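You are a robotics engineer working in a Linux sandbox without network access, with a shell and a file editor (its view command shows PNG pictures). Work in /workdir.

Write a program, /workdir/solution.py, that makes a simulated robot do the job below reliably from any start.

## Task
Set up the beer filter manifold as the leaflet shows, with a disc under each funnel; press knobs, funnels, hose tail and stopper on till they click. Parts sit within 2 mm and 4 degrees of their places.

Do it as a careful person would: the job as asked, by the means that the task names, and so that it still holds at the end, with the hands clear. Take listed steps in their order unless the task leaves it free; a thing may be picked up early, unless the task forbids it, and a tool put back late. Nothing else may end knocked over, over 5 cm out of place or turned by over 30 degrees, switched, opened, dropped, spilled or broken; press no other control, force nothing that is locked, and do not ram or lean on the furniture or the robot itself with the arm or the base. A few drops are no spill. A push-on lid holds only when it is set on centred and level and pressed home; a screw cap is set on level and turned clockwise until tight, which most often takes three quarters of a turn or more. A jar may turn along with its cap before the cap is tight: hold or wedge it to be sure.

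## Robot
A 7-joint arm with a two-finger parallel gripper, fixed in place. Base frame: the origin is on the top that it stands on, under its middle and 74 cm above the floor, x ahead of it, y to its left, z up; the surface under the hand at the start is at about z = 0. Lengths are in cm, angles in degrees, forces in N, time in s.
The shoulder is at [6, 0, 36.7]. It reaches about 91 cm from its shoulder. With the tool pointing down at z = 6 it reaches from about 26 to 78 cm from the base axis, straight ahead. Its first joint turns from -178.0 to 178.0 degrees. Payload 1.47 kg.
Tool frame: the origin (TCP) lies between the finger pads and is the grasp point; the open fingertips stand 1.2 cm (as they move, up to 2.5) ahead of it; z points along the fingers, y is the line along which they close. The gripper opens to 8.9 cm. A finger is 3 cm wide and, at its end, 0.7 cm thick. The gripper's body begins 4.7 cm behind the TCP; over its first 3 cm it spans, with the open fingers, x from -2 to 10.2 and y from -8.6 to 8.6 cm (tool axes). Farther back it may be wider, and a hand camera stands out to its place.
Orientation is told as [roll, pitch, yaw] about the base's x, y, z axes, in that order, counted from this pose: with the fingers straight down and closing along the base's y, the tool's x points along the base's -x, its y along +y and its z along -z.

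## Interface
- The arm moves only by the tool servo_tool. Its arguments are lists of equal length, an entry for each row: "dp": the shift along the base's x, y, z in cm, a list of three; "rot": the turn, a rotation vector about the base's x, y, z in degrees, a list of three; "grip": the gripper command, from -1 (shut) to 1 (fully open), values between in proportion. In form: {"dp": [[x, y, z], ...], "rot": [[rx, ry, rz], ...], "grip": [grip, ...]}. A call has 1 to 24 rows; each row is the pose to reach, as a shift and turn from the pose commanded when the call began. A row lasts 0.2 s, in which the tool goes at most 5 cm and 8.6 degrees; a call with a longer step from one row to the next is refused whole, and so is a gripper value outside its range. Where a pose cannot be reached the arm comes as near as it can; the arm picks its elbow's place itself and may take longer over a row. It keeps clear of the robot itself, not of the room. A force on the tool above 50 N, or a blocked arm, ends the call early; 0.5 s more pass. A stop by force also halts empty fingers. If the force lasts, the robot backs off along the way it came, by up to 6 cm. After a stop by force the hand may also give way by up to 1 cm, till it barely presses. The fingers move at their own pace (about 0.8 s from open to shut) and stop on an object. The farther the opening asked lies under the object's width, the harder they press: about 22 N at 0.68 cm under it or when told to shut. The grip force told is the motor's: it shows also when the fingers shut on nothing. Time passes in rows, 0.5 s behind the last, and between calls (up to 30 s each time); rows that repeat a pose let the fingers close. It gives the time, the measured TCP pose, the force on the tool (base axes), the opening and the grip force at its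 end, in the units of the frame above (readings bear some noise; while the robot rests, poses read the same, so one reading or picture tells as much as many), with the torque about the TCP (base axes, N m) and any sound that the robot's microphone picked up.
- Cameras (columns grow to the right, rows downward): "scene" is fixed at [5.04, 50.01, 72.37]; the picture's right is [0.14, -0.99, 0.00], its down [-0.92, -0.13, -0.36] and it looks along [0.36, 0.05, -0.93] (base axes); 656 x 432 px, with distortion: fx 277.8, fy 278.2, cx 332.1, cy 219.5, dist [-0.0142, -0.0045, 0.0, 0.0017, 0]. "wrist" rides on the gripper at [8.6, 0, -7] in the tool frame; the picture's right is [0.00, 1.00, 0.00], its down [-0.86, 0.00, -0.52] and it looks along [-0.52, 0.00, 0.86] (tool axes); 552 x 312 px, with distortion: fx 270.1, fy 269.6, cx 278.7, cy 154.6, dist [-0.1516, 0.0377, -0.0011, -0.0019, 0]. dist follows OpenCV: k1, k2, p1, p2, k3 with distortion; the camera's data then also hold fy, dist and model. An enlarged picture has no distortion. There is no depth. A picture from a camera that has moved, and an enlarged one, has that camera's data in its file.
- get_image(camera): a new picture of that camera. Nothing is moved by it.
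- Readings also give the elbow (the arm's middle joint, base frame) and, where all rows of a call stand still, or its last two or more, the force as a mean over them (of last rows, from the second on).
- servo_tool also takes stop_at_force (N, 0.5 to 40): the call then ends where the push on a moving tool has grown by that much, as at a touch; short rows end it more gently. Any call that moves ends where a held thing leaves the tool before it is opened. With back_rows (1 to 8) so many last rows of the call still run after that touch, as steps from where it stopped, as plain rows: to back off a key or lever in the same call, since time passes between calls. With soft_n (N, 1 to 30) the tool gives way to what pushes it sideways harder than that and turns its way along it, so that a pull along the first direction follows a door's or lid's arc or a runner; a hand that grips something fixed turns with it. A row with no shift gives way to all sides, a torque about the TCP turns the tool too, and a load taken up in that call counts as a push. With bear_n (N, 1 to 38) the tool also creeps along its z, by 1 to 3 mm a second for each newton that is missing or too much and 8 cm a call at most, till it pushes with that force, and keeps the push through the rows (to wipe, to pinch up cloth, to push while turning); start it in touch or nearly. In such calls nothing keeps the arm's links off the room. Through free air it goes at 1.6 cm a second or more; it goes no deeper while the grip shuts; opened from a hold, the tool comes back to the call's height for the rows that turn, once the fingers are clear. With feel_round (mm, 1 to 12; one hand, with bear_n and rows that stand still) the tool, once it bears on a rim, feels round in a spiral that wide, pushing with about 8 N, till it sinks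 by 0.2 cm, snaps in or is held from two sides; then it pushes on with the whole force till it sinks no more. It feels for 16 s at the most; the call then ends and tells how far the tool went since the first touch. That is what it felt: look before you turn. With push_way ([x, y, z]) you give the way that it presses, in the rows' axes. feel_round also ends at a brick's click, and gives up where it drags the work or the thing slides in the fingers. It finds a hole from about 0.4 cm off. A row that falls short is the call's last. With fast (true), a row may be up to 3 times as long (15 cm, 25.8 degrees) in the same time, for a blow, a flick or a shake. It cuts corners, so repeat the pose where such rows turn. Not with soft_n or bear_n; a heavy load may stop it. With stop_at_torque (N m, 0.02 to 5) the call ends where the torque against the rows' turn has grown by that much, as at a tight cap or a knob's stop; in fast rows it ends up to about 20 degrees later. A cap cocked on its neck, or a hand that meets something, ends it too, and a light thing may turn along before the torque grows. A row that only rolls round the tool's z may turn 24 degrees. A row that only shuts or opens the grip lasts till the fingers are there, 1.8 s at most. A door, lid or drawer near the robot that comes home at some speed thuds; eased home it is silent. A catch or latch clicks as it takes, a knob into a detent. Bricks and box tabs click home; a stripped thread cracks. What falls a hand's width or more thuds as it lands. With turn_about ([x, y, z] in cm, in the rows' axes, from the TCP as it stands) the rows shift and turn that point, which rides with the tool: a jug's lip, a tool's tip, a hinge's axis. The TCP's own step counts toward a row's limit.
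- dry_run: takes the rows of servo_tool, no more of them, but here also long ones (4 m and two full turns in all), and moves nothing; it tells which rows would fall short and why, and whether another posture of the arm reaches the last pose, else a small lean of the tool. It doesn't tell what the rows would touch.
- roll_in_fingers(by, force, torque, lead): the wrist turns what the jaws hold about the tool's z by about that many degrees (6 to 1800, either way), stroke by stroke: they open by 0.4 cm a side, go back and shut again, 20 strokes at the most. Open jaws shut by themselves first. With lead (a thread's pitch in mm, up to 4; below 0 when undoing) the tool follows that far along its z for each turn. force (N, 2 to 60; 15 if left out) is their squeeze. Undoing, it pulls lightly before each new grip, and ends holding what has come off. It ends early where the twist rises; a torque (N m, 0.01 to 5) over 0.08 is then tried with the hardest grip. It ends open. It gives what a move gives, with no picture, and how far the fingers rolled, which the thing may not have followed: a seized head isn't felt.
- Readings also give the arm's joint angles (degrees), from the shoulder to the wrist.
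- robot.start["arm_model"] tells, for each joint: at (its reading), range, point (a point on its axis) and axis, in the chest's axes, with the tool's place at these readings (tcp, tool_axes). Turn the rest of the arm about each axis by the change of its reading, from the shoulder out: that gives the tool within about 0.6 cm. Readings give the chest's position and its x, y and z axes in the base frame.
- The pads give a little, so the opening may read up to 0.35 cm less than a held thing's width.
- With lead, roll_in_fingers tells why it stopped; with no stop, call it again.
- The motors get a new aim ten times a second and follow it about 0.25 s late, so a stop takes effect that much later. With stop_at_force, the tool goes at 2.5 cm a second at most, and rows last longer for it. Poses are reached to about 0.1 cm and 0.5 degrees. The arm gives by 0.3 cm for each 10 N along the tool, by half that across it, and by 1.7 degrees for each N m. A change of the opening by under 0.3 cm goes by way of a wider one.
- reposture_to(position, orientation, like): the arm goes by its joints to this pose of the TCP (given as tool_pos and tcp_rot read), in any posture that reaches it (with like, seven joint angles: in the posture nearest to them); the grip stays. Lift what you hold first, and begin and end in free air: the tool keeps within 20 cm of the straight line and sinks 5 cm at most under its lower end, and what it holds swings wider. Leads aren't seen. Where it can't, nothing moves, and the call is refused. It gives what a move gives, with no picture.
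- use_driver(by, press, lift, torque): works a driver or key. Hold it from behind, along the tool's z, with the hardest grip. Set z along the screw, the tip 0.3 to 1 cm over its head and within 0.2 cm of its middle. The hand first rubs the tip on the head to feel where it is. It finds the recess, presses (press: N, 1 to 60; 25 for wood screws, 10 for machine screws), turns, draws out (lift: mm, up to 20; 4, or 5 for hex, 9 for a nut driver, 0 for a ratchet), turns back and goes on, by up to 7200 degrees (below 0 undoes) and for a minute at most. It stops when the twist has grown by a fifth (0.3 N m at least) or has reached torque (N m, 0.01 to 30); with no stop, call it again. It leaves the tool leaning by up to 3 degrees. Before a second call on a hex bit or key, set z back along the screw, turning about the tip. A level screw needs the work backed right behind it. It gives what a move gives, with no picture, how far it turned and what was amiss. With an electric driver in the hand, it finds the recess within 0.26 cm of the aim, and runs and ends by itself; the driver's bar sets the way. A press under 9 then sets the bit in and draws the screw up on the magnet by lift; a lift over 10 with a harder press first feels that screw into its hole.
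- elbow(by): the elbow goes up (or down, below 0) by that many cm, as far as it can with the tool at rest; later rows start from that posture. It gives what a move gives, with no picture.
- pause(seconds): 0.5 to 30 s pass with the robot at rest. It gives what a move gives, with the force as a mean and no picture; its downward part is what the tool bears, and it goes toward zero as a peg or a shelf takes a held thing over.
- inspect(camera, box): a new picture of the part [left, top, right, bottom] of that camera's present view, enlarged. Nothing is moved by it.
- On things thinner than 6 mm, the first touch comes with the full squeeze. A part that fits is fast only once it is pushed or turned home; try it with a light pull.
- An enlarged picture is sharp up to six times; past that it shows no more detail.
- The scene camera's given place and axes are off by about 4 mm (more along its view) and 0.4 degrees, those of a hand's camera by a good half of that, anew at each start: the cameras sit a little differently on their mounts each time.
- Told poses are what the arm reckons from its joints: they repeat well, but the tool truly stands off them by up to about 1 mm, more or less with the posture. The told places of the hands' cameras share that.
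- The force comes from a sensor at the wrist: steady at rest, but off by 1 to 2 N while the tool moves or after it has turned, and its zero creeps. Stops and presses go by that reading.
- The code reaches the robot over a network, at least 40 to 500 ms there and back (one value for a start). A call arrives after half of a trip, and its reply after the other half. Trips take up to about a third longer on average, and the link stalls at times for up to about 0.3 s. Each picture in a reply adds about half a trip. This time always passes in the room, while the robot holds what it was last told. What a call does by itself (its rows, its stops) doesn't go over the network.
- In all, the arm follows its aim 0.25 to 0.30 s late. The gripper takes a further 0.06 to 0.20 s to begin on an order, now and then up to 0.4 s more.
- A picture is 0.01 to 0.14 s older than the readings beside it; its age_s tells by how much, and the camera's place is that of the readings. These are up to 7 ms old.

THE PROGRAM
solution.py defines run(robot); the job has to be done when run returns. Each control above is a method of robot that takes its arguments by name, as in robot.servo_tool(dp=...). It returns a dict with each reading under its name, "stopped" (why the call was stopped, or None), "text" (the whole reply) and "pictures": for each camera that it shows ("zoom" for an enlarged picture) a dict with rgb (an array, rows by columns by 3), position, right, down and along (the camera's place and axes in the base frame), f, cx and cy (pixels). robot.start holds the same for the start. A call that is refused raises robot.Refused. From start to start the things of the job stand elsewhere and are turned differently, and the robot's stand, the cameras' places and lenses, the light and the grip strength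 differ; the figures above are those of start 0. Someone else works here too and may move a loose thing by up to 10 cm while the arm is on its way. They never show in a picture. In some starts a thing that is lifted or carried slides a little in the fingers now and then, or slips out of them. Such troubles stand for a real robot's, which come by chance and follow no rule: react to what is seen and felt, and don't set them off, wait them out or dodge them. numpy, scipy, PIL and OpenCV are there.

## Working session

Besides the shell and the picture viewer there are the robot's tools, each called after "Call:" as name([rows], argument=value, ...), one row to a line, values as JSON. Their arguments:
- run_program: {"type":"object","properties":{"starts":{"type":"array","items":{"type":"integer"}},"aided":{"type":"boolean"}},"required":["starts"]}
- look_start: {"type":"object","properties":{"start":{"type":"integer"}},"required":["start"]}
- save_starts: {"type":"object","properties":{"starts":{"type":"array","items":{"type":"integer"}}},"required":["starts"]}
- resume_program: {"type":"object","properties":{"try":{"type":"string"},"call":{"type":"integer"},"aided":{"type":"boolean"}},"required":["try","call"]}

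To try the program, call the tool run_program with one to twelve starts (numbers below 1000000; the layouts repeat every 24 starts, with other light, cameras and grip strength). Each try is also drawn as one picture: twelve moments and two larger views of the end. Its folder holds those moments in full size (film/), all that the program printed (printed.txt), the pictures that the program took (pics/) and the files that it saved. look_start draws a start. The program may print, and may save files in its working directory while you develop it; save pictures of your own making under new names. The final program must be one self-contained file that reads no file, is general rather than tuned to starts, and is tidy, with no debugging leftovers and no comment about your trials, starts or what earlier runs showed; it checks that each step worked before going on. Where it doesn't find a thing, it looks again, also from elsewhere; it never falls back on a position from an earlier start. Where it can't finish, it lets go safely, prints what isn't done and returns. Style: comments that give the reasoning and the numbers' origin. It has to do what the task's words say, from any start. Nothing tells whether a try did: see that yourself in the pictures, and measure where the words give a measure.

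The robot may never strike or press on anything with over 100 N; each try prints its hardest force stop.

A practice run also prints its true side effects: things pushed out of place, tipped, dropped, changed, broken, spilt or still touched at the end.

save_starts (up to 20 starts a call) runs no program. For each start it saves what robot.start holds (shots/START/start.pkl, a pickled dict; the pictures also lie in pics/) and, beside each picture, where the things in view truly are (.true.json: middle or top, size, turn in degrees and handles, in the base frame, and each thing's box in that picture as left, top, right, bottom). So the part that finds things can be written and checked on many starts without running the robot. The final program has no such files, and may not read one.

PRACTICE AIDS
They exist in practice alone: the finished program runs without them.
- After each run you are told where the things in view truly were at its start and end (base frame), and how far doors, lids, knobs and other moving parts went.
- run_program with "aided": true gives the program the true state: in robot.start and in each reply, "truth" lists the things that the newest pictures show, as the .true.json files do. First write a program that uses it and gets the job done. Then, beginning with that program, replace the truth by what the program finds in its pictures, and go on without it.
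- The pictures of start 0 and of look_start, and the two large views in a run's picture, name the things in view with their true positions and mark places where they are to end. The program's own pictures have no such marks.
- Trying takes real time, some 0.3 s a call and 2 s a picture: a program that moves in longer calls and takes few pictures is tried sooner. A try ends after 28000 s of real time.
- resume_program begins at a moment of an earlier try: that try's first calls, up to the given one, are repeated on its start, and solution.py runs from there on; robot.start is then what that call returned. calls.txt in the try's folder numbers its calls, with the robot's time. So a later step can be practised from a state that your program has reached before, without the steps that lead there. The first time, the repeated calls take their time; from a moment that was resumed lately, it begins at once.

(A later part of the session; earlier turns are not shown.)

```bash
cd /workdir; cat src/c_parts.py
```

```text
class Block:
    """An obstacle: a box, or a cylinder round its own z, and the margin that its doubtful place asks for."""

    def __init__(self, pose, half, margin, is_round=False):
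        self.pose, self.half, self.margin, self.is_round = pose, np.array(half, float), margin, is_round
        self.opaque = not is_round and self.half.max() > 12  # the big boxes, which hide things from the camera

    def distance(self, points):
        out = np.abs(self.pose.local(points))
        if self.is_round:
            out = np.stack([np.hypot(out[..., 0], out[..., 1]), out[..., 2]], -1) - self.half[1:]
        else:
            out = out - self.half
        return np.linalg.norm(np.maximum(out, 0), axis=-1) + np.minimum(out.max(-1), 0) - self.margin

    def hides(self, points, eye):
        """Which of the points (own frame) does the box hide from the eye?"""
        ways = eye - points + 1e-9
        low, high = (-self.half - points) / ways, (self.half - points) / ways
        return np.minimum(np.maximum(low, high).min(1), 1) > np.maximum(np.minimum(low, high).max(1), 0)


def box(pose, low, high, margin):
    low, high = np.array(low, float), np.array(high, float)
    return Block(pose @ Pose((low + high) / 2), (high - low) / 2, margin)


def drums(pose, sizes, margin):
    """Cylinders round the pose's z, each given by radius, lower end and upper end."""
    return [Block(pose @ Pose((0, 0, (low + high) / 2)), (r, r, (high - low) / 2), margin, True) for r, low, high in sizes]


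def placed(balls, poses):
    """The balls at each of the poses: an array of poses by balls by 4."""
    places, axes = np.array([p.place for p in poses]), np.array([p.axes for p in poses])
    centres = balls[:, :3] @ axes.transpose(0, 2, 1) + places[:, None]
    return np.concatenate([centres, np.broadcast_to(balls[:, 3:], centres.shape[:2] + (1,))], -1)


def clearances(balls, blocks):
    """The least gap between each set of balls and each block: an array of sets by blocks."""
    low, high = (balls[..., :3] - balls[..., 3:]).min((0, 1)), (balls[..., :3] + balls[..., 3:]).max((0, 1))
    gaps = np.full((len(balls), len(blocks)), 99.0)
    for i, block in enumerate(blocks):
        if np.linalg.norm(block.pose.place - np.clip(block.pose.place, low, high)) < np.linalg.norm(block.half) + 5:
            gaps[:, i] = (block.distance(balls[..., :3]) - balls[..., 3]).min(1)
    return gaps


class Kind:
    """A sort of part.

    bulk: cylinders that enclose it (radius, from, to). grips: the stretches that the pads can hold
    (width, from, to), the best first. tilts: the angles of its axis at which it can rest on a table.
    rises: the heights at which it may stand upright, on the table, in its rack or on its pedestal.
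    entry: how far it goes into or over its seat.
    """

    def __init__(self, name, colour, shape, bulk, grips, tilts, rises, entry, clicks):
        self.name, self.colour, self.shape, self.bulk, self.grips = name, colour, shape, bulk, grips
        self.tilts, self.rises, self.entry, self.clicks = tilts, rises, entry, clicks

    def resting(self, spot, tilt, heading=0.0):
        """Its pose on the table with its middle over the spot and its top leaning toward the heading."""
        axes = turn([0, 0, heading]) @ turn([0, tilt, 0])
        pose = Pose(np.array([spot[0], spot[1], 0.0]) - axes @ self.shape.middle * [1, 1, 0], axes)
        return pose.shifted(-UP * self.lowest(pose))

    def lowest(self, pose):
        r, z = self.shape.section.T
        return pose.place[2] + (z * pose.axis[2] - r * np.hypot(*pose.axis[:2])).min()

    def middle(self, pose):
        return pose.apply(self.shape.middle)

    def balls(self, least=0.0):
        """Balls (x, y, z, radius) that stand for it, or for what is wider than that radius, in clearance tests."""
        return np.array([[*level(a)[:2] * (r - 0.3), z, 0.3] for r, low, high in self.bulk if r > least
                         for z in np.linspace(low + 0.3, high - 0.3, int((high - low) / 2) + 2) for a in range(0, 360, 45)])


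# All sections are in cm, measured from close pictures of the parts from several sides.
KNOB = Kind("valve knob", "green", Shape([(0, 0), (1.2, 0), (1.21, 1.87), (1.08, 2), (0, 2)]),
            bulk=[(1.2, 0, 2)], grips=[(2.4, 0, 1.9)], tilts=(0, 90, 180), rises=(0,), entry=1.1, clicks=True)
TAIL = Kind("hose tail", "red",
            Shape([(0, 0), (0.5, 0), (0.59, 0.09), (0.59, 1.4), (1.04, 1.4), (1.04, 2.8), (0.56, 2.8), (0.46, 3.5),
                   (0.57, 3.5), (0.46, 4.2), (0.57, 4.2), (0.46, 4.9), (0, 4.9)], unseen=(1, 7, 9)),
            bulk=[(0.6, 0, 4.9), (1.05, 1.4, 2.8)], grips=[(2.1, 1.4, 2.8), (1.15, 2.9, 4.9), (1.2, 0, 1.3)],
            tilts=(0, 90), rises=(0, 1), entry=1.4, clicks=True)
STOPPER = Kind("stopper", "black",
               Shape([(0, 0), (0.5, 0), (0.59, 0.09), (0.59, 1.4), (1.03, 1.4), (1.03, 3.05), (0.9, 3.2), (0, 3.2)], unseen=(1,)),
               bulk=[(0.6, 0, 1.4), (1.05, 1.4, 3.2)], grips=[(2.1, 1.4, 3.1)], tilts=(0, 90, 180), rises=(0, 1),
               entry=1.4, clicks=True)
HEAD = Kind("filter head", "steel",
            Shape([(0, 0), (0.7, 0), (0.8, 0.1), (0.8, 2.6), (1.4, 2.6), (1.4, 3), (2.4, 4), (2.4, 5.2), (2.31, 5.3),
                   (2.16, 5.3), (2.05, 5.18), (2.05, 4.97), (0, 4.97)], unseen=(1,)),
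            bulk=[(0.8, 0, 2.6), (1.7, 2.6, 3.5), (2.4, 3.5, 5.3)], grips=[(4.8, 4, 5.25), (1.6, 0, 2.5)],
            tilts=(0, 70, 90, 180), rises=(0, 1), entry=2.6, clicks=False)
DISC = Kind("disc", "ivory", Shape([(0, 0), (1.99, 0), (1.99, 0.56), (0, 0.6)]),
            bulk=[(2, 0, 0.6)], grips=[(4.0, 0, 0.6)], tilts=(0,), rises=(1.8, 0), entry=0.3, clicks=False)
FUNNEL = Kind("funnel", "amber",
              Shape([(2.45, 0), (2.89, 0), (2.89, 1.4), (2.47, 1.4), (2.82, 6.8), (2.48, 6.8), (2.15, 1.4), (1.85, 1.4),
                     (1.85, 1), (2.45, 1)], unseen=(6, 7, 8, 9)),
              bulk=[(2.9, 0, 1.4), (2.8, 1.4, 6.8)], grips=[(5.6, 4.8, 6.8)], tilts=(0, 90, 180), rises=(0,), entry=0.8, clicks=True)
LID = Kind("lid", "blue",
           Shape([(0, 0), (2.29, 0), (2.4, 0.68), (2.9, 0.68), (2.9, 0.9), (2.8, 1), (0.8, 1), (0.8, 2.6), (0.6, 2.8), (0, 2.8)]),
           bulk=[(2.4, 0, 0.7), (2.9, 0.7, 1), (0.8, 1, 2.8)], grips=[(1.6, 1, 2.7), (5.8, 0.65, 1)], tilts=(0, 143, 180), rises=(0,),
           entry=0.7, clicks=False)
KINDS = (KNOB, TAIL, STOPPER, HEAD, DISC, FUNNEL, LID)  # the order of the leaflet's steps

# The manifold's own round fittings, with heights over the table.
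SOCKET = Shape([(0, 5.5), (1.4, 5.5), (1.4, 8.2), (1, 8.2), (0.84, 8), (0.84, 5.7), (0, 5.7)], unseen=(1, 5))
PORT = Shape([(0, 5.1), (1.15, 5.1), (1.15, 6.4), (0.78, 6.4), (0.63, 6.24), (0.63, 5.3), (0, 5.3)], unseen=(1, 5))
VALVE = Shape([(0, 2.1), (1.15, 2.1), (1.15, 4.7), (1.05, 4.8), (0.4, 4.8), (0.4, 5.78), (0.28, 5.9), (0, 5.9)])


class Station:
    """A fitting of the manifold, the parts that it takes (kind, height of the foot), and how many are on."""

    def __init__(self, name, fitting, x, y, takes):
        self.name, self.fitting, self.spot, self.takes, self.filled = name, fitting, np.array([x, y, 0.0]), takes, 0

    def wants(self):
        return self.takes[self.filled][0] if self.filled < len(self.takes) else None

    def seat(self, manifold, layer=None):
        return manifold @ Pose(self.spot + UP * self.takes[self.filled if layer is None else layer][1])

    def pieces(self, manifold):
        return [(self.fitting, manifold @ Pose(self.spot))] + [
            (kind.shape, self.seat(manifold, layer)) for layer, (kind, _) in enumerate(self.takes[:self.filled])]

    def blocks(self, manifold):
        blocks = drums(manifold @ Pose(self.spot), [(self.fitting.radius, 2, 4.8 if self.fitting is VALVE else self.fitting.height)], 0.05)
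        if self.fitting is VALVE:
            blocks += drums(manifold @ Pose(self.spot), [(0.4, 4.8, 5.9)], 0.05)
        for layer, (kind, _) in enumerate(self.takes[:self.filled]):
            blocks += drums(self.seat(manifold, layer), kind.bulk, 0.05)
        return blocks


def manifold_stations():
    """The manifold's frame lies on the table under its middle socket, with x toward the red port."""
    stack = [(HEAD, 5.6), (DISC, 10.58), (FUNNEL, 10.1), (LID, 16.22)]
    columns = (("left", -9.5), ("middle", 0.0), ("right", 9.5))
    return ([Station(f"{name} valve", VALVE, x, -5.2, [(KNOB, 4.8)]) for name, x in columns]
            + [Station("red port", PORT, 15.5, 0, [(TAIL, 5.0)]), Station("black port", PORT, -15.5, 0, [(STOPPER, 5.0)])]
            + [Station(f"{name} socket", SOCKET, x, 0, stack) for name, x in columns])


def manifold_frame_blocks(pose):
    """The pipe, the valves' arms and the two gabled end plates."""
    blocks = [Block(pose @ Pose((0, 0, 3.7), turn([0, 90, 0])), (1.5, 1.5, 18), 0.1, True)]
    blocks += [box(pose, (x - 0.7, -5, 2.8), (x + 0.7, 0, 4.4), 0.1) for x in (-9.5, 0, 9.5)]
    for x in (-18.1, 18.1):
        blocks += [box(pose, (x - 0.65, -y, 0), (x + 0.65, y, z), 0.1) for y, z in ((2.8, 6.3), (4.4, 5.2), (6.1, 3.6))]
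    return blocks


# The robot's mounting plate on its foot, its column, and the post on the plate's back corner.
ROBOT_STAND = ([box(Pose(), (-14, -13, 6.3), (14.2, 21.5, 10.1), 0.4)] + drums(Pose(), [(15, 0, 2)], 0.3)
               + drums(Pose((6, 0, 0)), [(6.5, 10, 36)], 0.5) + drums(Pose((-10, 17, 0)), [(4, 10, 150)], 1.5))

RACKS = ((10.8, 3.6), (5.6, 2.4))  # half the length, and the height, of the heads' rack and of the small one
LEAFLET_SLOPE = np.radians(59.5)


def leaflet_blocks(pose):
    """The leaflet (42 by 35 cm), its prop, and the wall that it stands against."""
    face = pose @ Pose(axes=turn([0, -np.degrees(LEAFLET_SLOPE), 0]))
    return [box(face, (0, -21.1, -2), (35.5, 21.1, 0), 0.8), box(pose, (9, -21.1, 0), (24, 21.1, 15), 0.8),
            box(pose, (3, -21.1, 0), (24, 21.1, 5), 0.8), box(Pose(pose.place), (20, -200, 0), (40, 200, 200), 1.0)]
```

```bash
cd /workdir; cat src/d_see.py
```

```text
# Scores of true matches run from 0.55 to 0.95; look-alikes stay below 0.5.
SURE, LIKELY = 0.55, 0.38
FIXED = 1e-4  # the spread of a shift or turn that a fit is to leave alone


class Thing:
    """A loose part as last seen, and how well the pictures bore it out (0 to 1)."""

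    def __init__(self, kind, pose, score):
        self.kind, self.pose, self.score = kind, pose, score
        self.middle, self.tilt = kind.middle(pose), angle(pose.axis, UP)

    def is_like(self, other, within):
        return np.linalg.norm(self.middle - other.middle) < within and angle(self.pose.axis, other.pose.axis) < 20

    def blocks(self, margin=0.3):
        return drums(self.pose, self.kind.bulk, margin)

    def stand(self):
        """The pedestal that a raised disc must be on."""
        return drums(self.pose, [(1.6, -self.pose.place[2], 0)], 0.1) if self.kind is DISC and self.pose.place[2] > 1 else []


def fit(views, pieces, pose, shifts, turns, reach, about=(0, 0, 0), screens=(), axes=np.eye(3)):
    """Move a rigid group of pieces from the pose till its outline lies on the views' edges.

    Shifts (cm) and turns (degrees) are how far it may be off along and round the axes;
    reach (cm) is how far edges are looked for. Returns the pose and the outline's agreement.
    """
    so_far, scale = np.zeros(6), max(view.scale(pose.apply(about)) for view in views)
    for pixels in (np.clip(reach * scale, 4, 40), np.clip(reach * scale / 3, 4, 12), 4):
        centre, group = pose.apply(about), [(shape, pose @ own) for shape, own in pieces]
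        outlines = [Outline(view, group, screens) for view in views]
        searches = [EdgeSearch(outline, np.round(pixels)) for outline in outlines if len(outline.points)]
        if not searches:
            return pose, 0.0
        rates = np.vstack([search.motion(centre, axes) for search in searches])
        change = settle(searches, rates, [*shifts, *turns], np.geomspace(pixels / 2, 1, 4), so_far)
        pose, so_far = pose.turned(axes @ change[3:], centre).shifted(axes @ change[:3]), so_far + change
    return pose, match(views, [(shape, pose @ own) for shape, own in pieces], screens)


def match(views, pieces, screens=()):
    """How well the views' edges follow the pieces' outline: near 1 for a perfect match, near 0 by chance."""
    outlines = [Outline(view, pieces, screens) for view in views]
    return sum(outline.support() for outline in outlines) / max(sum(outline.weights.sum() for outline in outlines), 10)


def colour_match(view, kind, pose):
    """1 if the part's colour fills its outline and ends there, down to 0 if it does neither."""
    view, circle = view.reduced(pose.place, 10), np.array([level(a) for a in range(0, 360, 15)])
    rings = np.array([view.pixels(pose.apply(r * circle + z * UP)) for r, z in kind.shape.section]).round().astype(np.int32)
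    inside = np.zeros(view.valid.shape, np.uint8)
    for pair in zip(rings, rings[1:]):
        cv2.fillConvexPoly(inside, cv2.convexHull(np.vstack(pair)), 1)
    outside = cv2.distanceTransform(1 - inside, cv2.DIST_L2, 3) / view.scale(pose.place)
    share, spill = (view.tint(kind.colour)[mask].sum() / max((view.valid[mask] > 0).sum(), 1)
                    for mask in (inside > 0, (outside > 0.3) & (outside < 0.9)))
    # Shadows and highlights, and the funnel's bore and collar, take up to two thirds of the outline.
    return min(1.0, share / 0.33) * (1.0 if kind.colour in ("steel", "black") else max(1 - 2 * spill, 0))


def scan(view, kind, pose, reach, screens=(), plane=np.eye(3)[:2]):
    """Slide the part in a plane, within reach of the pose, to where its outline agrees best."""
    outline = Outline(view, [(kind.shape, pose)], screens, spacing=3.0)
    if len(outline.points) < 20:
        return Thing(kind, pose, 0.0)
    total, middle = np.cumsum(outline.weights), kind.middle(pose)
    keep = np.searchsorted(total, np.linspace(0, total[-1], 70, endpoint=False))
    steps = np.arange(-reach, reach + 0.01, min(0.22, 2.2 / view.scale(middle)))
    shifts = np.dstack(np.meshgrid(steps, steps)).reshape(-1, 2) @ plane
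    moves = (view.pixels(middle + shifts) - view.pixels(middle)).astype(np.float32)
    field = sample(view.field, outline.pixels[keep].astype(np.float32) + moves[:, None])
    scores = field.reshape(len(shifts), -1) @ outline.doubled[keep].ravel() / len(keep)
    return Thing(kind, pose.shifted(shifts[scores.argmax()]), scores.max())


def guesses_near(view, kind, spot, toppled, screens=()):
    """How the part might rest within 2.8 cm of the spot: upright, or else in any other way."""
    view = view.reduced(spot, 10)
    if toppled:
        return [scan(view, kind, kind.resting(spot, tilt, heading), 2.8, screens)
                for tilt in kind.tilts[1:] for heading in range(0, 360, 360 if tilt == 180 else 15)]
    # One picture can't tell a part on the table from one that stands a little higher on the same line of sight.
    guess = scan(view, kind, kind.resting(spot, 0).shifted(UP * kind.rises[0]), 2.8, screens)
    sight = guess.middle - view.camera.place
    return [Thing(kind, guess.pose.shifted(sight * (rise - kind.rises[0]) / sight[2]), guess.score) for rise in kind.rises]


def refine(views, guess, reach=0.4, screens=()):
    """The guess, fitted to those of the views that show it and scored by outline and colour."""
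    kind = guess.kind
    views = [view for view in views if view.sees(guess.middle[None], screens)[0]]
    if not views:
        return Thing(kind, guess.pose, 0.0)
    lean = 1.0 if guess.tilt < 4 or guess.tilt > 176 else 12.0
    pose, score = fit(views, [(kind.shape, Pose())], guess.pose, [0.7] * 3, [lean] * 3, reach, kind.shape.middle, screens)
    return Thing(kind, pose, score * np.mean([colour_match(view, kind, pose) for view in views]))


def grounded(thing, eye, within):
    """The part set straight and moved along the line of sight to a height at which it can rest, if one is that near."""
    kind, pose, sight = thing.kind, thing.pose, thing.middle - eye
    if thing.tilt < 3.5:
        pose = Pose(thing.middle - kind.shape.middle)
    drop = min((rise - kind.lowest(pose) for rise in (kind.rises if thing.tilt < 3.5 else [0])), key=abs)
    return Thing(kind, pose.shifted(sight * drop / min(sight[2], -1)) if abs(drop) < within else pose, thing.score)


def best_of(views, guesses, tries, screens=()):
    """The most promising guesses that differ from each other, refined; best first."""
    chosen = []
    for guess in sorted(guesses, key=lambda g: -g.score):
        if guess.score > 0.2 and len(chosen) < tries and not any(guess.is_like(other, 0.6) for other in chosen):
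            chosen.append(guess)
    return sorted((refine(views, guess, screens=screens) for guess in chosen), key=lambda thing: -thing.score)


def balance(rig, views):
    """Take the camera's colour cast from the ring round the robot, which is mostly bare grey table."""
    ring = np.array([SHOULDER + r * level(a) for r in range(22, 50, 2) for a in range(-90, 91, 2)])
    colours = np.vstack([sample(view.rgb, view.pixels(ring[view.shows(ring)])) for view in views])
    rig.cast = np.median(colours / colours.mean(1, keepdims=True), 0).astype(np.float32)


def calibrate(rig, views, pieces, pose):
    """Fit the camera's mounting and the manifold together, to views of it from several sides."""
    so_far = np.zeros(9)
    for reach in (16, 12, 8, 5, 4):
        outlines = [Outline(view, [(shape, pose @ own) for shape, own in pieces]) for view in views]
        searches = [(outline.view.camera, EdgeSearch(outline, reach)) for outline in outlines if len(outline.points)]
        rates = np.vstack([np.c_[-search.motion(camera.place, camera.axes), search.motion(pose.place)[:, [0, 1, 5]]]
                           for camera, search in searches])
        change = settle([search for _, search in searches], rates, [0.3] * 6 + [1, 1, 2], np.geomspace(reach / 2, 1, 4), so_far)
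        rig.error, so_far = rig.error @ Pose(change[:3], turn(change[3:6])), so_far + change
        pose = pose.turned(UP * change[8], pose.place).shifted([*change[6:8], 0])
    return pose


class Chart:
    """Pictures laid out as a map of the table, for things at a given height."""

    CELL = 0.4
    GRID = np.dstack(np.meshgrid(np.arange(-24, 90, CELL), np.arange(-90, 90, CELL), [0.0], indexing="ij"))

    def __init__(self, views):
        self.views = views

    def layer(self, image_of, z):
        total, count = np.zeros((2, *self.GRID.shape[:2]), np.float32)
        for view in self.views:
            pixels = view.pixels(self.GRID + UP * z)
            shown = sample(view.valid, pixels) > 200
            total += sample(image_of(view), pixels) * shown
            count += shown
        return total / np.maximum(count, 0.5)

    def colour(self, name, z, blur=0.4):
        return cv2.GaussianBlur(self.layer(lambda view: view.tint(name), z), (0, 0), blur / self.CELL)

    def best_pose(self, marks, headings):
        """The level pose that best lays marks (a layer, points, a weight) on their layers, and its score."""
        rows, columns = self.GRID.shape[:2]
        marks = [(np.pad(layer * weight / len(points), 100), points) for layer, points, weight in marks]
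        best = (-9.0, None)
        for heading in headings:
            axes, total = turn([0, 0, heading]), np.zeros((rows, columns), np.float32)
            for layer, points in marks:
                for i, j in np.round(np.array(points) @ axes[:2, :2].T / self.CELL).astype(int) + 100:
                    total += layer[i:i + rows, j:j + columns]
            if total.max() > best[0]:
                best = total.max(), Pose(self.GRID.reshape(-1, 3)[total.argmax()], axes)
        return best[1], best[0]

    def covered(self, blocks, z, room=0.0):
        mask = np.zeros(self.GRID.shape[:2], bool)
        for block in blocks:
            span = np.linalg.norm(block.half) + block.margin + room
            part = tuple(slice(*np.maximum((block.pose.place[i] + [-span, span] - self.GRID[0, 0, i]) / self.CELL, 0).astype(int))
                         for i in (0, 1))
            mask[part] |= block.distance(self.GRID[part] + UP * z) < room
        return mask


def grid(xs, ys):
    return list(itertools.product(xs, ys))


def find_leaflet(chart):
    """The leaflet's frame: on the table at the middle of its lower edge, with x toward its back."""
    marks = [(chart.colour("cream", 0, 0.8), grid([-1], range(-18, 19, 6)), -1.0)]
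    for up in (1, 12, 24):
        layer, x = chart.colour("cream", up * np.sin(LEAFLET_SLOPE), 0.8), up * np.cos(LEAFLET_SLOPE)
        marks += [(layer, grid([x], np.linspace(-20.2, 20.2, 7)), 1.0), (layer, grid([x], [-22, 22]), -0.3)]
    pose, score = chart.best_pose(marks, np.arange(-45, 45, 1.5))
    return pose if score > 1.2 else None


def find_manifold(chart):
    """A first guess from its two blue end plates and its red port."""
    blue = chart.colour("blue", 4.5)
    marks = [(blue, grid([-18.1, 18.1], range(-4, 5, 2)), 1.0), (blue, grid([-20.5, 20.5], [-3, 0, 3]), -0.5),
             (chart.colour("red", 6.2, 0.6), [(15.5, 0)], 0.7)]
    return chart.best_pose(marks, np.arange(0, 360, 2.0))[0]


def find_racks(chart, known):
    """Blocks for the two white racks, as far as they show."""
    blocks = []
    for half, top in RACKS:
        layer, along = chart.colour("pale", top) * ~chart.covered(known + blocks, top - 1), np.linspace(0.6 - half, half - 0.6, 8)
        marks = [(layer, grid(along, [-1.4, 1.4]), 1.0), (layer, grid(along[::2], [-2.6, 2.6]), -0.5),
                 (layer, grid([-half - 0.7, half + 0.7], [-1, 1]), -0.3)]
        pose, score = chart.best_pose(marks, np.arange(0, 180, 2.0))
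        if score > 0.35:
            blocks += [box(pose, (-half, -1.95, 0), (half, 1.95, top), 0.25), box(pose, (-half, -3.2, 0), (half, 3.2, 0.5), 0.1)]
    return blocks


def curved_edges(view):
    """The density of edges, less those that run in one direction, over about a head's width."""
    blur, strength = 1.5 * view.f / view.camera.place[2], np.linalg.norm(view.field, axis=2)
    clear = strength > 0.6
    return cv2.GaussianBlur(strength * clear, (0, 0), blur) - np.linalg.norm(cv2.GaussianBlur(view.field * clear[..., None], (0, 0), blur), axis=2)


def find_parts(chart, kind, count, known, near=None, doubted=()):
    """Up to that many parts of the kind that are clear of the known blocks, anywhere or near a point.

    Doubted things are those that a closer look did not bear out; their like ranks lower.
    """
    z = kind.shape.middle[2] + np.mean(kind.rises) / 2
    if kind is HEAD:
        # Steel is as grey as the table, so only its curved edges give it away. Carpet has them all over.
        edges = chart.layer(curved_edges, z + 1)
        carpet = cv2.dilate(cv2.erode(edges, np.ones((19, 19), np.uint8)), np.ones((29, 29), np.uint8))
        signs = (edges > 0.1) & (carpet < 0.3)
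    else:
        signs = chart.colour(kind.colour, z) > 0.4
    signs &= (np.linalg.norm(chart.GRID - SHOULDER, axis=2) < 84) & ~chart.covered(known, min(z, 2.0), 0.8 if kind is HEAD else 0)
    if near is not None:
        signs &= np.linalg.norm(chart.GRID[..., :2] - near[:2], axis=2) < 16
    screens = [(block, block.pose) for block in known if block.opaque]
    found, things = [], []
    for toppled in (False, True):
        guesses, taken = [], known + [block for thing in found if thing.score > SURE for block in thing.blocks(0)]
        for spot in np.unique(np.round(chart.GRID[signs & ~chart.covered(taken[len(known):], z, 2)] / 4), axis=0) * 4:
            views = [view for view in chart.views if view.sees((spot + UP * z)[None], screens)[0]]
            for view in sorted(views, key=lambda view: -view.margin(spot + UP * z))[:2 - toppled]:
                guesses += guesses_near(view, kind, spot, toppled, screens)
        guesses = [guess for guess in guesses if guess.score > 0.2 and is_free(guess, taken)]
        for thing in best_of(chart.views, guesses, (10 + 4 * count) * (1 + 2 * toppled), screens):
            things.append(Thing(kind, thing.pose, thing.score * 0.75 ** sum(thing.is_like(other, 1.2) for other in doubted)))
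        found = []
        for thing in sorted(things, key=lambda thing: -thing.score):
            if thing.score > LIKELY and len(found) < count and is_free(thing, known + [b for f in found for b in f.blocks(0)]):
                found.append(thing)
        if len(found) == count and found[-1].score > SURE:
            break
    return found


def is_free(thing, blocks):
    """Does the part rest on or near the table, without its body cutting deeply into any of the blocks?"""
    balls = placed(thing.kind.balls(1.0), [thing.pose])
    margins = np.array([block.margin for block in blocks])
    top = thing.pose.apply(UP * thing.kind.grips[0][2])
    return (-1 < thing.kind.lowest(thing.pose) and (clearances(balls, blocks)[0] + margins > -0.6).all()
            and all(block.distance(top) > -block.margin for block in blocks)
            and all(apart(block.pose.place, thing.middle) > 1.5 for block in blocks if block.is_round))
```

```bash
cd /workdir; cat src/e_arm.py src/f_plan.py
```

```text
class Setback(Exception):
    """A step did not work; the job may go on from a fresh look."""


class Dropped(Setback):
    """The held part has left the fingers."""


DOWN = np.diag([-1.0, 1.0, -1.0])  # the tool's axes at roll, pitch and yaw 0
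WIDEST = 8.88


def hand(place, heading, lean=0.0):
    """A tool pose with the camera toward the heading and the fingers leaning that way from straight down."""
    return Pose(place, turn([0, 0, heading - 180]) @ DOWN @ turn([0, lean, 0]))


def fingertip(gap):
    """How far the fingertips stand ahead of the TCP: they swing on links 5.5 cm long."""
    return np.sqrt(5.5 ** 2 - (gap / 2 - 0.85) ** 2) - 3.0


def hand_balls(gap):
    """Balls (x, y, z, radius) in the tool frame that enclose the hand at this opening."""
    tip, y = fingertip(gap), gap / 2
    finger = ([(x, y + 0.35, tip - 0.33, 0.35) for x in (-1.3, -0.65, 0, 0.65, 1.3)]
              + [(x, y + 0.7, tip - back, 0.7) for x in (-1, 0, 1) for back in (1.35, 2.4, 3.5)]
              + [(0, y + out, tip - back, 1.6) for out, back in ((1.5, 4.9), (2.6, 6.0), (3.7, 7.2), (3.2, 8.6))])
    half = finger + [(0, 1, -6.9, 2.3), (0, 3.2, -7, 2.4), (0, 2.5, -10, 3.5), (0, 2, -14, 4.1)]
    middle = ([(9.3, 0, -8.2, 2.6), (6, 0, -11, 1.6), (-4, 0, -9.2, 2.4), (-4, 0, -11.5, 2.4)]  # the camera, and the box on the back
              + [(0, 0, z, 5.2) for z in (-18, -22, -26)])
    return np.array(half + [(x, -side, z, r) for x, side, z, r in half] + middle)


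def finger_screens(tool, gap):
    """The fingers as things that hide parts of a picture."""
    tip = fingertip(gap)
    fingers = [box(tool, (-1.7, low, tip - 7), (1.7, low + 1.8, tip + 0.1), 0) for low in (gap / 2 - 0.05, -gap / 2 - 1.75)]
    links = [box(tool, (-1.7, low, tip - 9), (1.7, low + 5, tip - 3.9), 0) for low in (gap / 2, -gap / 2 - 5)]
    return [(block, block.pose) for block in fingers + links]


class Kinematics:
    """The arm's joints as robot.start tells them."""

    def __init__(self, start):
        model, chest = start["arm_model"], np.array(start["chest position"])
        self.at, self.axes, self.points = np.array(model["at"]), unit(model["axis"]), np.array(model["point"]) + chest
        self.tool = Pose(np.array(model["tcp"]) + chest, Rotation.from_matrix(np.array(model["tool_axes"]).T).as_matrix())
        # A few degrees are kept from each stop; below 30 the elbow is all but straight.
        self.limits = np.array(model["range"]) + [5.0, -5.0]
        self.limits[3] = 30, self.limits[3, 1] + 2

    def forward(self, joints):
        """For rows of joint angles: the tool's places and axes, and the joints' points and axes."""
        axes, shift, points, ways = np.tile(np.eye(3), (len(joints), 1, 1)), np.zeros((len(joints), 3)), [], []
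        for j, (way, point) in enumerate(zip(self.axes, self.points)):
            points.append(axes @ point + shift)
            ways.append(axes @ way)
            axes = axes @ turn(np.outer(joints[:, j] - self.at[j], way))
            shift = points[-1] - axes @ point
        return axes @ self.tool.place + shift, axes @ self.tool.axes, np.stack(points, 1), np.stack(ways, 1)

    def poses(self, joints):
        return [Pose(*both) for both in zip(*self.forward(joints)[:2])]

    def solve(self, poses, seeds=None):
        """Joint angles for each pose, with the elbow up or else near the seeds, and whether they reach it."""
        places, axes = np.array([p.place for p in poses]), np.array([p.axes for p in poses])
        if seeds is None:
            wrists = places - 24 * axes[:, :, 2] - SHOULDER
            base = bearing(wrists.T)
            heading = np.array([bearing(turn(swing(a[:, 2], -UP)) @ a[:, 0]) for a in axes])
            seeds = np.outer(np.ones(len(poses)), [0, 10, 0, 120, 0, 50, 0])
            seeds[:, 0], seeds[:, 6] = base, wrap(base - heading)
        joints = np.array(np.broadcast_to(seeds, (len(poses), 7)), float)
        rest = joints.copy()
        for step in range(45):
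            now, now_axes, points, ways = self.forward(joints)
            # A radian of turn counts like 20 cm, about the hand's length.
            error = np.c_[places - now, 20 * np.radians(turn_vector(axes @ now_axes.transpose(0, 2, 1)))]
            rates = np.concatenate([np.cross(ways, now[:, None] - points), 20 * ways], 2)
            inverse = rates @ np.linalg.inv(rates.transpose(0, 2, 1) @ rates + (9 if step < 15 else 0.5) * np.eye(6))
            wish = np.clip(joints, *(self.limits + [6, -6]).T) - joints
            wish[:, 2] += 0.5 * (rest - joints)[:, 2]
            wish = np.radians(wish) * (step < 35)
            change = wish + np.einsum("nji,ni->nj", inverse, error - np.einsum("nji,nj->ni", rates, wish))
            change = np.degrees(change) / np.maximum(np.abs(change).max(1, keepdims=True) / 0.3, 1)
            joints = np.clip(joints + change, *self.limits.T)
        return joints, np.linalg.norm(error, axis=1) < 0.1

    def link_balls(self, joints):
        """Balls along the forearm, from the elbow to the wrist."""
        points = self.forward(joints)[2]
        centres = np.stack([points[:, 3] + (points[:, 5] - points[:, 3]) * t for t in np.linspace(0, 1, 6)], 1)
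        return np.concatenate([centres, np.full(centres.shape[:2] + (1,), 7.5)], 2)


def between(a, b, step):
    """Poses from a to b, both included, at most that many cm and 6 degrees apart."""
    shift, spin = b.place - a.place, turn_vector(b.axes @ a.axes.T)
    count = int(max(np.linalg.norm(shift) / step, np.linalg.norm(spin) / 6)) + 1
    return [Pose(a.place + shift * t, turn(spin * t) @ a.axes) for t in np.linspace(0, 1, count + 1)]


class Arm:
    """The robot's controls, with the pose last commanded, the latest readings and the sounds heard."""

    def __init__(self, robot):
        self.robot, self.kinematics, self.rig, self.sounds = robot, Kinematics(robot.start), Rig(), []
        self.grip, self.load, self.is_still = 1.0, None, True
        self.note(robot.start)
        self.aim, self.lens = self.tool, robot.start["pictures"]["wrist"]
        self.mount = self.tool.inverse() @ Pose(self.lens["position"], np.array([self.lens[k] for k in ("right", "down", "along")]).T)

    def note(self, reading):
        if "tool_pos" in reading:
            self.tool = Pose(reading["tool_pos"], Rotation.from_euler("xyz", reading["tcp_rot"], degrees=True).as_matrix() @ DOWN)
            self.joints, self.force = np.array(reading["joint angles"]), np.array(reading["contact_force"])
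            self.gap = reading["finger_gap"]
        self.sounds += re.findall(r"snap|pop", " ".join(re.findall(r"heard:.*", reading["text"])))
        return reading

    def run(self, control, aim, **arguments):
        """Make a call that should end with the tool commanded to the aim; True if it ran to its end."""
        try:
            stopped = self.note(getattr(self.robot, control)(**arguments))["stopped"]
        except self.robot.Refused as refusal:
            raise Setback(f"a move was refused: {refusal}") from refusal
        self.is_still = control != "reposture_to"  # the arm is still settling when that call returns
        if stopped and "on the row's line" in stopped:
            way = aim.place - self.aim.place
            share = np.clip((self.tool.place - self.aim.place) @ way / max(way @ way, 1e-9), 0, 1)
            self.aim = self.aim.turned(share * turn_vector(aim.axes @ self.aim.axes.T), self.aim.place).shifted(share * way)
        else:
            self.aim = self.tool if stopped or "bear_n" in arguments else aim
        if self.load and self.gap < self.load.width - 0.7:
            self.load = None
            raise Dropped("it slipped out of the fingers")
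        return not stopped

    def rows(self, poses, **options):
        for first in range(0, len(poses), 24):
            batch = poses[first:first + 24]
            if not self.run("servo_tool", batch[-1], **self.offsets(batch), **options):
                return False
        return True

    def offsets(self, poses):
        return dict(dp=[(p.place - self.aim.place).tolist() for p in poses], grip=[self.grip] * len(poses),
                    rot=[turn_vector(p.axes @ self.aim.axes.T).tolist() for p in poses])

    def line(self, goal, step=2.0, **options):
        """Go straight to the goal, by that many cm a row; True if nothing stopped the tool."""
        return self.rows(between(self.aim, goal, step)[1:], **options)

    def shift(self, by, step=2.0, **options):
        return self.line(self.aim.shifted(by), step, **options)

    def trim(self, goal, within=0.04):
        """Work off what the motors leave between the told pose and a goal close by."""
        for _ in range(3):
            miss, twist = goal.place - self.tool.place, turn_vector(goal.axes @ self.tool.axes.T)
            if np.linalg.norm(miss) < within and np.linalg.norm(twist) < 0.5:
                break
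            self.line(self.aim.turned(twist, self.aim.place).shifted(miss), 0.5)

    def can_reach(self, goal):
        poses = between(self.aim, goal, 4)[1:]
        return "fall short" not in self.note(self.robot.dry_run(**self.offsets(poses)))["text"]

    def feel_round(self, force):
        """Bear down with that force and feel, in a spiral 4 mm wide, for the way in."""
        self.rows([self.aim] * 3, bear_n=force, feel_round=4, push_way=[0, 0, -1])

    def has_clicked(self):
        """Was the last sound that of a part going home, and not that of one coming off?"""
        return self.sounds[-1:] == ["snap"]

    def open_to(self, gap):
        self.grip = float(np.clip(2 * gap / WIDEST - 1, -1, 1))
        self.rows([self.aim])

    def by_joints(self, joints, pose):
        turned = Rotation.from_matrix(pose.axes @ DOWN).as_euler("xyz", degrees=True)
        return self.run("reposture_to", pose, position=pose.place.tolist(), orientation=turned.tolist(), like=joints.tolist())

    def held(self):
        """The pose of the part in the fingers."""
        return self.tool @ self.load.tool.inverse()

    def camera(self, tool=None):
        return (tool or self.tool) @ self.mount @ self.rig.error

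    def enlarged(self, corners):
        if not self.is_still:
            self.run("pause", self.aim, seconds=0.5)
        picture = self.note(self.robot.inspect(camera="wrist", box=[int(c) for c in corners]))["pictures"]["zoom"]
        # Taking the camera's pose from the tool's keeps pictures and moves in one frame.
        return View(picture, self.tool @ self.mount, self.rig, finger_screens(self.tool, self.gap))

    def close_view(self, points, room):
        """An enlarged picture of the points, with that much room (cm) round each."""
        lens, size = self.lens, np.array(self.lens["rgb"].shape[1::-1])
        around = (np.reshape(points, (-1, 1, 3)) + room * np.vstack([np.eye(3), -np.eye(3)])).reshape(-1, 3)
        seen = self.camera().local(around)
        seen = np.c_[np.clip(seen[:, :2] / np.maximum(seen[:, 2:], 1), -1.3, 1.3), np.ones(len(seen))]
        matrix = np.array([[lens["f"], 0, lens["cx"]], [0, lens["fy"], lens["cy"]], [0, 0, 1]])
        pixels = cv2.projectPoints(seen, np.zeros(3), np.zeros(3), matrix, np.array(lens["dist"], float))[0][:, 0]
        # The picture keeps the camera's proportions, and is sharp up to six times.
        half = size / 2 * np.clip((np.ptp(pixels, axis=0) / size).max(), 1 / 5, 1)
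        middle = np.clip((pixels.min(0) + pixels.max(0)) / 2, half, size - half)
        return self.enlarged([*(middle - half), *(middle + half)])
TABLE = box(Pose(), (-200, -200, -10), (200, 200, 0), 0)
CLUTTER = box(Pose(), (-200, -200, -10), (200, 200, 5), 0)  # ways keep above this, in case a part has been moved
ROOM = 1.3  # how much wider than a part the fingers open for it
LEANS = [0] + [sign * lean for lean in (6, 13, 25, 40, 55, 70, 90, 115, 135) for sign in (1, -1)]
JOINT_STEPS = np.array([2, 2, 2, 2, 4, 4, 6.0])  # degrees by which each joint moves the hand some 2 cm
LOOK_BACK = 10.0  # from this far behind a grasp, the part shows in the middle of the picture
HOVER = 3.0  # a carried part arrives this high over its seat's rim, as it may have slid down in the fingers


class Grasp:
    """A way to hold a part: the tool's pose in the part's frame, the width between the pads, and its worth."""

    def __init__(self, kind, tool, width, worth=0.0):
        self.kind, self.tool, self.width, self.worth = kind, tool, width, worth

    def balls(self):
        """The held part, in the tool's frame."""
        return placed(self.kind.balls(), [self.tool.inverse()])[0]


def working_hand(width):
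    """The hand both shut on that width and opened for it."""
    return np.vstack([hand_balls(width), hand_balls(width + ROOM)])


def spun(pose, degrees):
    """The same place and axis, turned about that axis by so much from where its y is level."""
    return Pose(pose.place, turn(UP * bearing(pose.axis)) @ turn([0, angle(pose.axis, UP), 0]) @ turn(UP * degrees))


def room(tools, balls, blocks):
    """The least gap that the balls keep from the blocks, at each of the tool's poses."""
    return clearances(placed(balls, tools), blocks).min(1)


def grasps(kind, lean, ends):
    """The grasps with the fingers at this lean to the part's axis that fit at both ends of a trip.

    An end is the part's pose there, the blocks that are there whichever way the hand is turned, and the gap to keep.
    """
    axes, depths = hand((0, 0, 0), 0, lean).axes, np.arange(-0.5, 1.6, 0.05)
    for (rank, (width, low, high)), x in itertools.product(enumerate(kind.grips), (0, -0.6, 0.6, -1.2, 1.2) if lean else [0]):
        # The middle of the gripped stretch comes at x on the pad (3 cm wide), and at some depth from the tip.
        along = np.linspace(low - high, high - low, 21) / 2
        cover = np.minimum(1.5 - np.abs(x + along * axes[2, 0]), depths[:, None] - along * axes[2, 2])
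        firmness = np.clip(cover / 0.5, 0, 1).mean(1) * (high - low)
        tools = [Pose(UP * (low + high) / 2 - axes @ [x, 0, fingertip(width) - depth], axes) for depth in depths]
        spare = room(tools, hand_balls(width + 0.8), drums(Pose(), kind.bulk, 0.1))
        for pose, blocks, gap in ends:
            sides = [room([frame @ tool for tool in tools], working_hand(width), blocks) for frame in (spun(pose, 0), spun(pose, 180))]
            spare = np.minimum(spare, np.maximum(*sides) - gap)
        worth = np.sqrt(firmness) + 0.3 * np.minimum(spare, 0.3)
        worth[(spare < 0) | (firmness < min(0.25, (high - low) / 5))] = -np.inf
        # A part that is held askew or at the pad's edge turns more easily when it is pressed.
        doubt = 1.2 * rank + 0.2 * abs(x) + (0.25 + 0.007 * abs(lean) if lean else 0)
        if np.isfinite(worth.max()):
            yield Grasp(kind, tools[worth.argmax()], width, worth.max() - doubt)


def backed(tool, distance):
    """The tool drawn back from a grasp, between its own way and straight up, with the part between the fingers' planes."""
    return tool.shifted(distance * unit(UP - tool.axes[:, 1] * tool.axes[2, 1] - tool.axis))


class Stance:
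    """A pose to work at, the pose and joints with which the arm arrives for it, the room round the hand, and its worth."""

    def __init__(self, tool, arrival, joints, gap, worth):
        self.tool, self.arrival, self.joints, self.gap, self.worth = tool, arrival, joints, gap, worth


class Trip:
    """How a part gets to a goal: the grasp, and the stances in which it is taken and left."""

    def __init__(self, thing, goal, grasp, pick, place):
        self.thing, self.goal, self.grasp, self.pick, self.place = thing, goal, grasp, pick, place
        self.worth, self.station = grasp.worth + pick.worth + place.worth, None


class Planner:
    """Chooses poses and ways that the arm reaches and that keep clear of the blocks."""

    def __init__(self, arm):
        self.arm, self.kinematics, self.failed = arm, arm.kinematics, []

    def forearm_room(self, joints, blocks):
        return clearances(self.kinematics.link_balls(joints), [b for b in blocks if b not in ROBOT_STAND] + [TABLE]).min(1)

    def best(self, ways, balls, blocks, least, merits=0.0):
        """Of the ways (each a list of tool poses, from the work to where the arm arrives), the best stance, if any."""
        if not ways:
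            return None
        gaps = room([pose for way in ways for pose in way], balls, blocks).reshape(len(ways), -1).min(1)
        worth = 0.5 * np.minimum(gaps, 1) + 0.08 * np.minimum(gaps, 4) + merits
        worth -= [sum(np.linalg.norm(way[0].place - tool.place) < 2 and np.trace(way[0].axes.T @ tool.axes) > 2.8
                      for tool in self.failed) for way in ways]
        chosen = np.flatnonzero(gaps > least)
        if not len(chosen):
            return None
        joints, reached = self.kinematics.solve([ways[i][-1] for i in chosen])
        deepest, also = self.kinematics.solve([ways[i][0] for i in chosen], joints)
        low, high = self.kinematics.limits.T
        play = np.minimum(np.minimum(joints, deepest) - low, high - np.maximum(joints, deepest)).min(1)
        worth = worth[chosen] + 0.02 * np.minimum(play, 15) - np.abs(joints - self.arm.joints).sum(1) / 2500 - np.abs(joints[:, 2]) / 300
        worth[~reached | ~also | (self.forearm_room(deepest, blocks) < 0.5) | (np.abs(deepest - joints).max(1) > 40)] = -np.inf
        i = worth.argmax()
        way = ways[chosen[i]]
        return Stance(way[0], way[-1], joints[i], gaps[chosen[i]], worth[i]) if np.isfinite(worth[i]) else None

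    def stance(self, pose, grasp, blocks, taking):
        """The best turn of the hand round the part's axis, to take the part from that pose or to bring it there."""
        tools, balls = [spun(pose, a) @ grasp.tool for a in range(0, 360, 10)], working_hand(grasp.width)
        tools = [tool for tool, gap in zip(tools, room(tools, balls, [TABLE]))
                 if gap > 0.1 and tool.axis[2] < 0.05 and abs(tool.axes[2, 1]) < 0.36]
        ways = [[tool.shifted(UP * up) for up in (0, 1.5, 3.5, 6)] + [backed(tool, far) for far in (2, 4.5, 7)]
                + [backed(tool, LOOK_BACK) if taking else tool.shifted(UP * (grasp.kind.entry + HOVER))] for tool in tools]
        merits = np.array([-0.5 * (angle(tool.axis, -UP) / 60) ** 1.5 - 1.5 * abs(tool.axes[2, 1]) for tool in tools])
        return self.best(ways, balls, blocks, 0.0, merits)

    def trip(self, thing, goal, seat_blocks, blocks):
        """The best trip that brings the part to the goal, or None."""
        ends, best = [(thing.pose, [TABLE], 0.2), (goal, seat_blocks + [TABLE], 0.1)], None
        if apart(thing.middle, goal.place) < 3:
            ends.append((thing.pose, seat_blocks + [TABLE], 0.02))
        for lean in LEANS:
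            for grasp in grasps(thing.kind, lean, ends):
                # No two stances are worth more than 2 together.
                pick = (best is None or grasp.worth + 2 > best.worth) and self.stance(thing.pose, grasp, blocks + seat_blocks, True)
                place = pick and self.stance(goal, grasp, blocks, False)
                if place and (best is None or grasp.worth + pick.worth + place.worth > best.worth):
                    best = Trip(thing, goal, grasp, pick, place)
            if best and lean <= 0 and angle(thing.pose.axis, goal.axis) < 5 and min(best.pick.gap, best.place.gap) > 0.3:
                break
        return best

    def viewpoint(self, point, distance, heading, blocks, lean=15):
        """A stance from which the point shows above the fingers, as near that heading and lean as may be."""
        ways, merits, lines = [], [], []
        for swerve, slant, far in itertools.product(range(-180, 180, 20), {lean, 5, 30}, (distance, distance + 8)):
            tool = hand((0, 0, 0), heading + swerve, slant)
            camera = self.arm.camera(tool)
            sight = far * camera.axes @ unit([0, -0.2, 1])
            ways.append([tool.shifted(point - sight - camera.place)])
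            merits.append(-abs(swerve) / 100 - abs(slant - lean) / 50 - (far - distance) / 20)
            lines.append(np.c_[point - np.outer(np.linspace(0.3, 1, 15), sight), np.ones(15)])
        hidden = clearances(np.array(lines), blocks).min(1) < 0
        return self.best(ways, self.swept(), blocks + [TABLE], 2.0, np.array(merits) - 3 * hidden)

    def swept(self):
        balls = hand_balls(max(self.arm.gap, 0))
        return np.vstack([balls, self.arm.load.balls()]) if self.arm.load else balls

    def room_along(self, corners, blocks):
        """The room to spare on a way that runs straight, in joint angles, from corner to corner."""
        joints = np.vstack([np.linspace(a, b, int((np.abs(b - a) / JOINT_STEPS).max()) + 2) for a, b in zip(corners, corners[1:])])
        poses = self.kinematics.poses(joints)
        gaps, forearm = room(poses, self.swept(), blocks + [CLUTTER]), self.forearm_room(joints, blocks)
        places = np.array([pose.place for pose in poses])
        # Close to either end there is only as much room as the end itself has.
        wanted = np.min([np.full(len(gaps), 3.0)] + [
            gaps[end] - 0.3 + 0.25 * np.linalg.norm(places - places[end], axis=1) for end in (0, -1)], axis=0)
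        return min((gaps - wanted).min(), (forearm - min(1, forearm[0], forearm[-1]) + 0.3).min())

    def way(self, goal, joints, blocks):
        """Joint angles of the corners of the lowest clear way from here to the goal."""
        start, best = self.arm.joints, (-np.inf, None)
        for height in (0, 13, 18, 24, 31, 38, 45):
            for inward in (False, True):
                ends = [Pose([*end.place[:2], max(end.place[2], height)], end.axes) for end in (self.arm.tool, goal)]
                if inward:
                    radii = [apart(end.place, SHOULDER) for end in ends]
                    ends = [end.shifted(level(bearing(end.place - SHOULDER)) * (np.clip(r, 36, 46) - r)) for end, r in zip(ends, radii)]
                tops, reached = self.kinematics.solve(ends, np.array([start, joints]))
                corners = [start, *[top for top, end in zip(tops, (start, joints)) if np.abs(top - end).max() > 2], joints]
                spare = self.room_along(corners, blocks) if reached.all() else -np.inf
                if spare >= 0:
                    return corners
                best = max(best, (spare, corners), key=lambda pair: pair[0])
        if best[0] < -1.5:
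            raise Setback("there is no clear way")
        return best[1]

    def travel(self, goal, joints, blocks):
        corners = self.way(goal, joints, blocks)
        # In short pieces, so that the arm's own way between them keeps to the one that was checked.
        steps = np.vstack([np.linspace(a, b, int((np.abs(b - a) / JOINT_STEPS).max() / 22) + 2)[1:] for a, b in zip(corners, corners[1:])])
        for step, pose in zip(steps, self.kinematics.poses(steps)[:-1] + [goal]):
            if not self.arm.by_joints(step, pose):
                raise Setback("the arm was stopped on its way")
```

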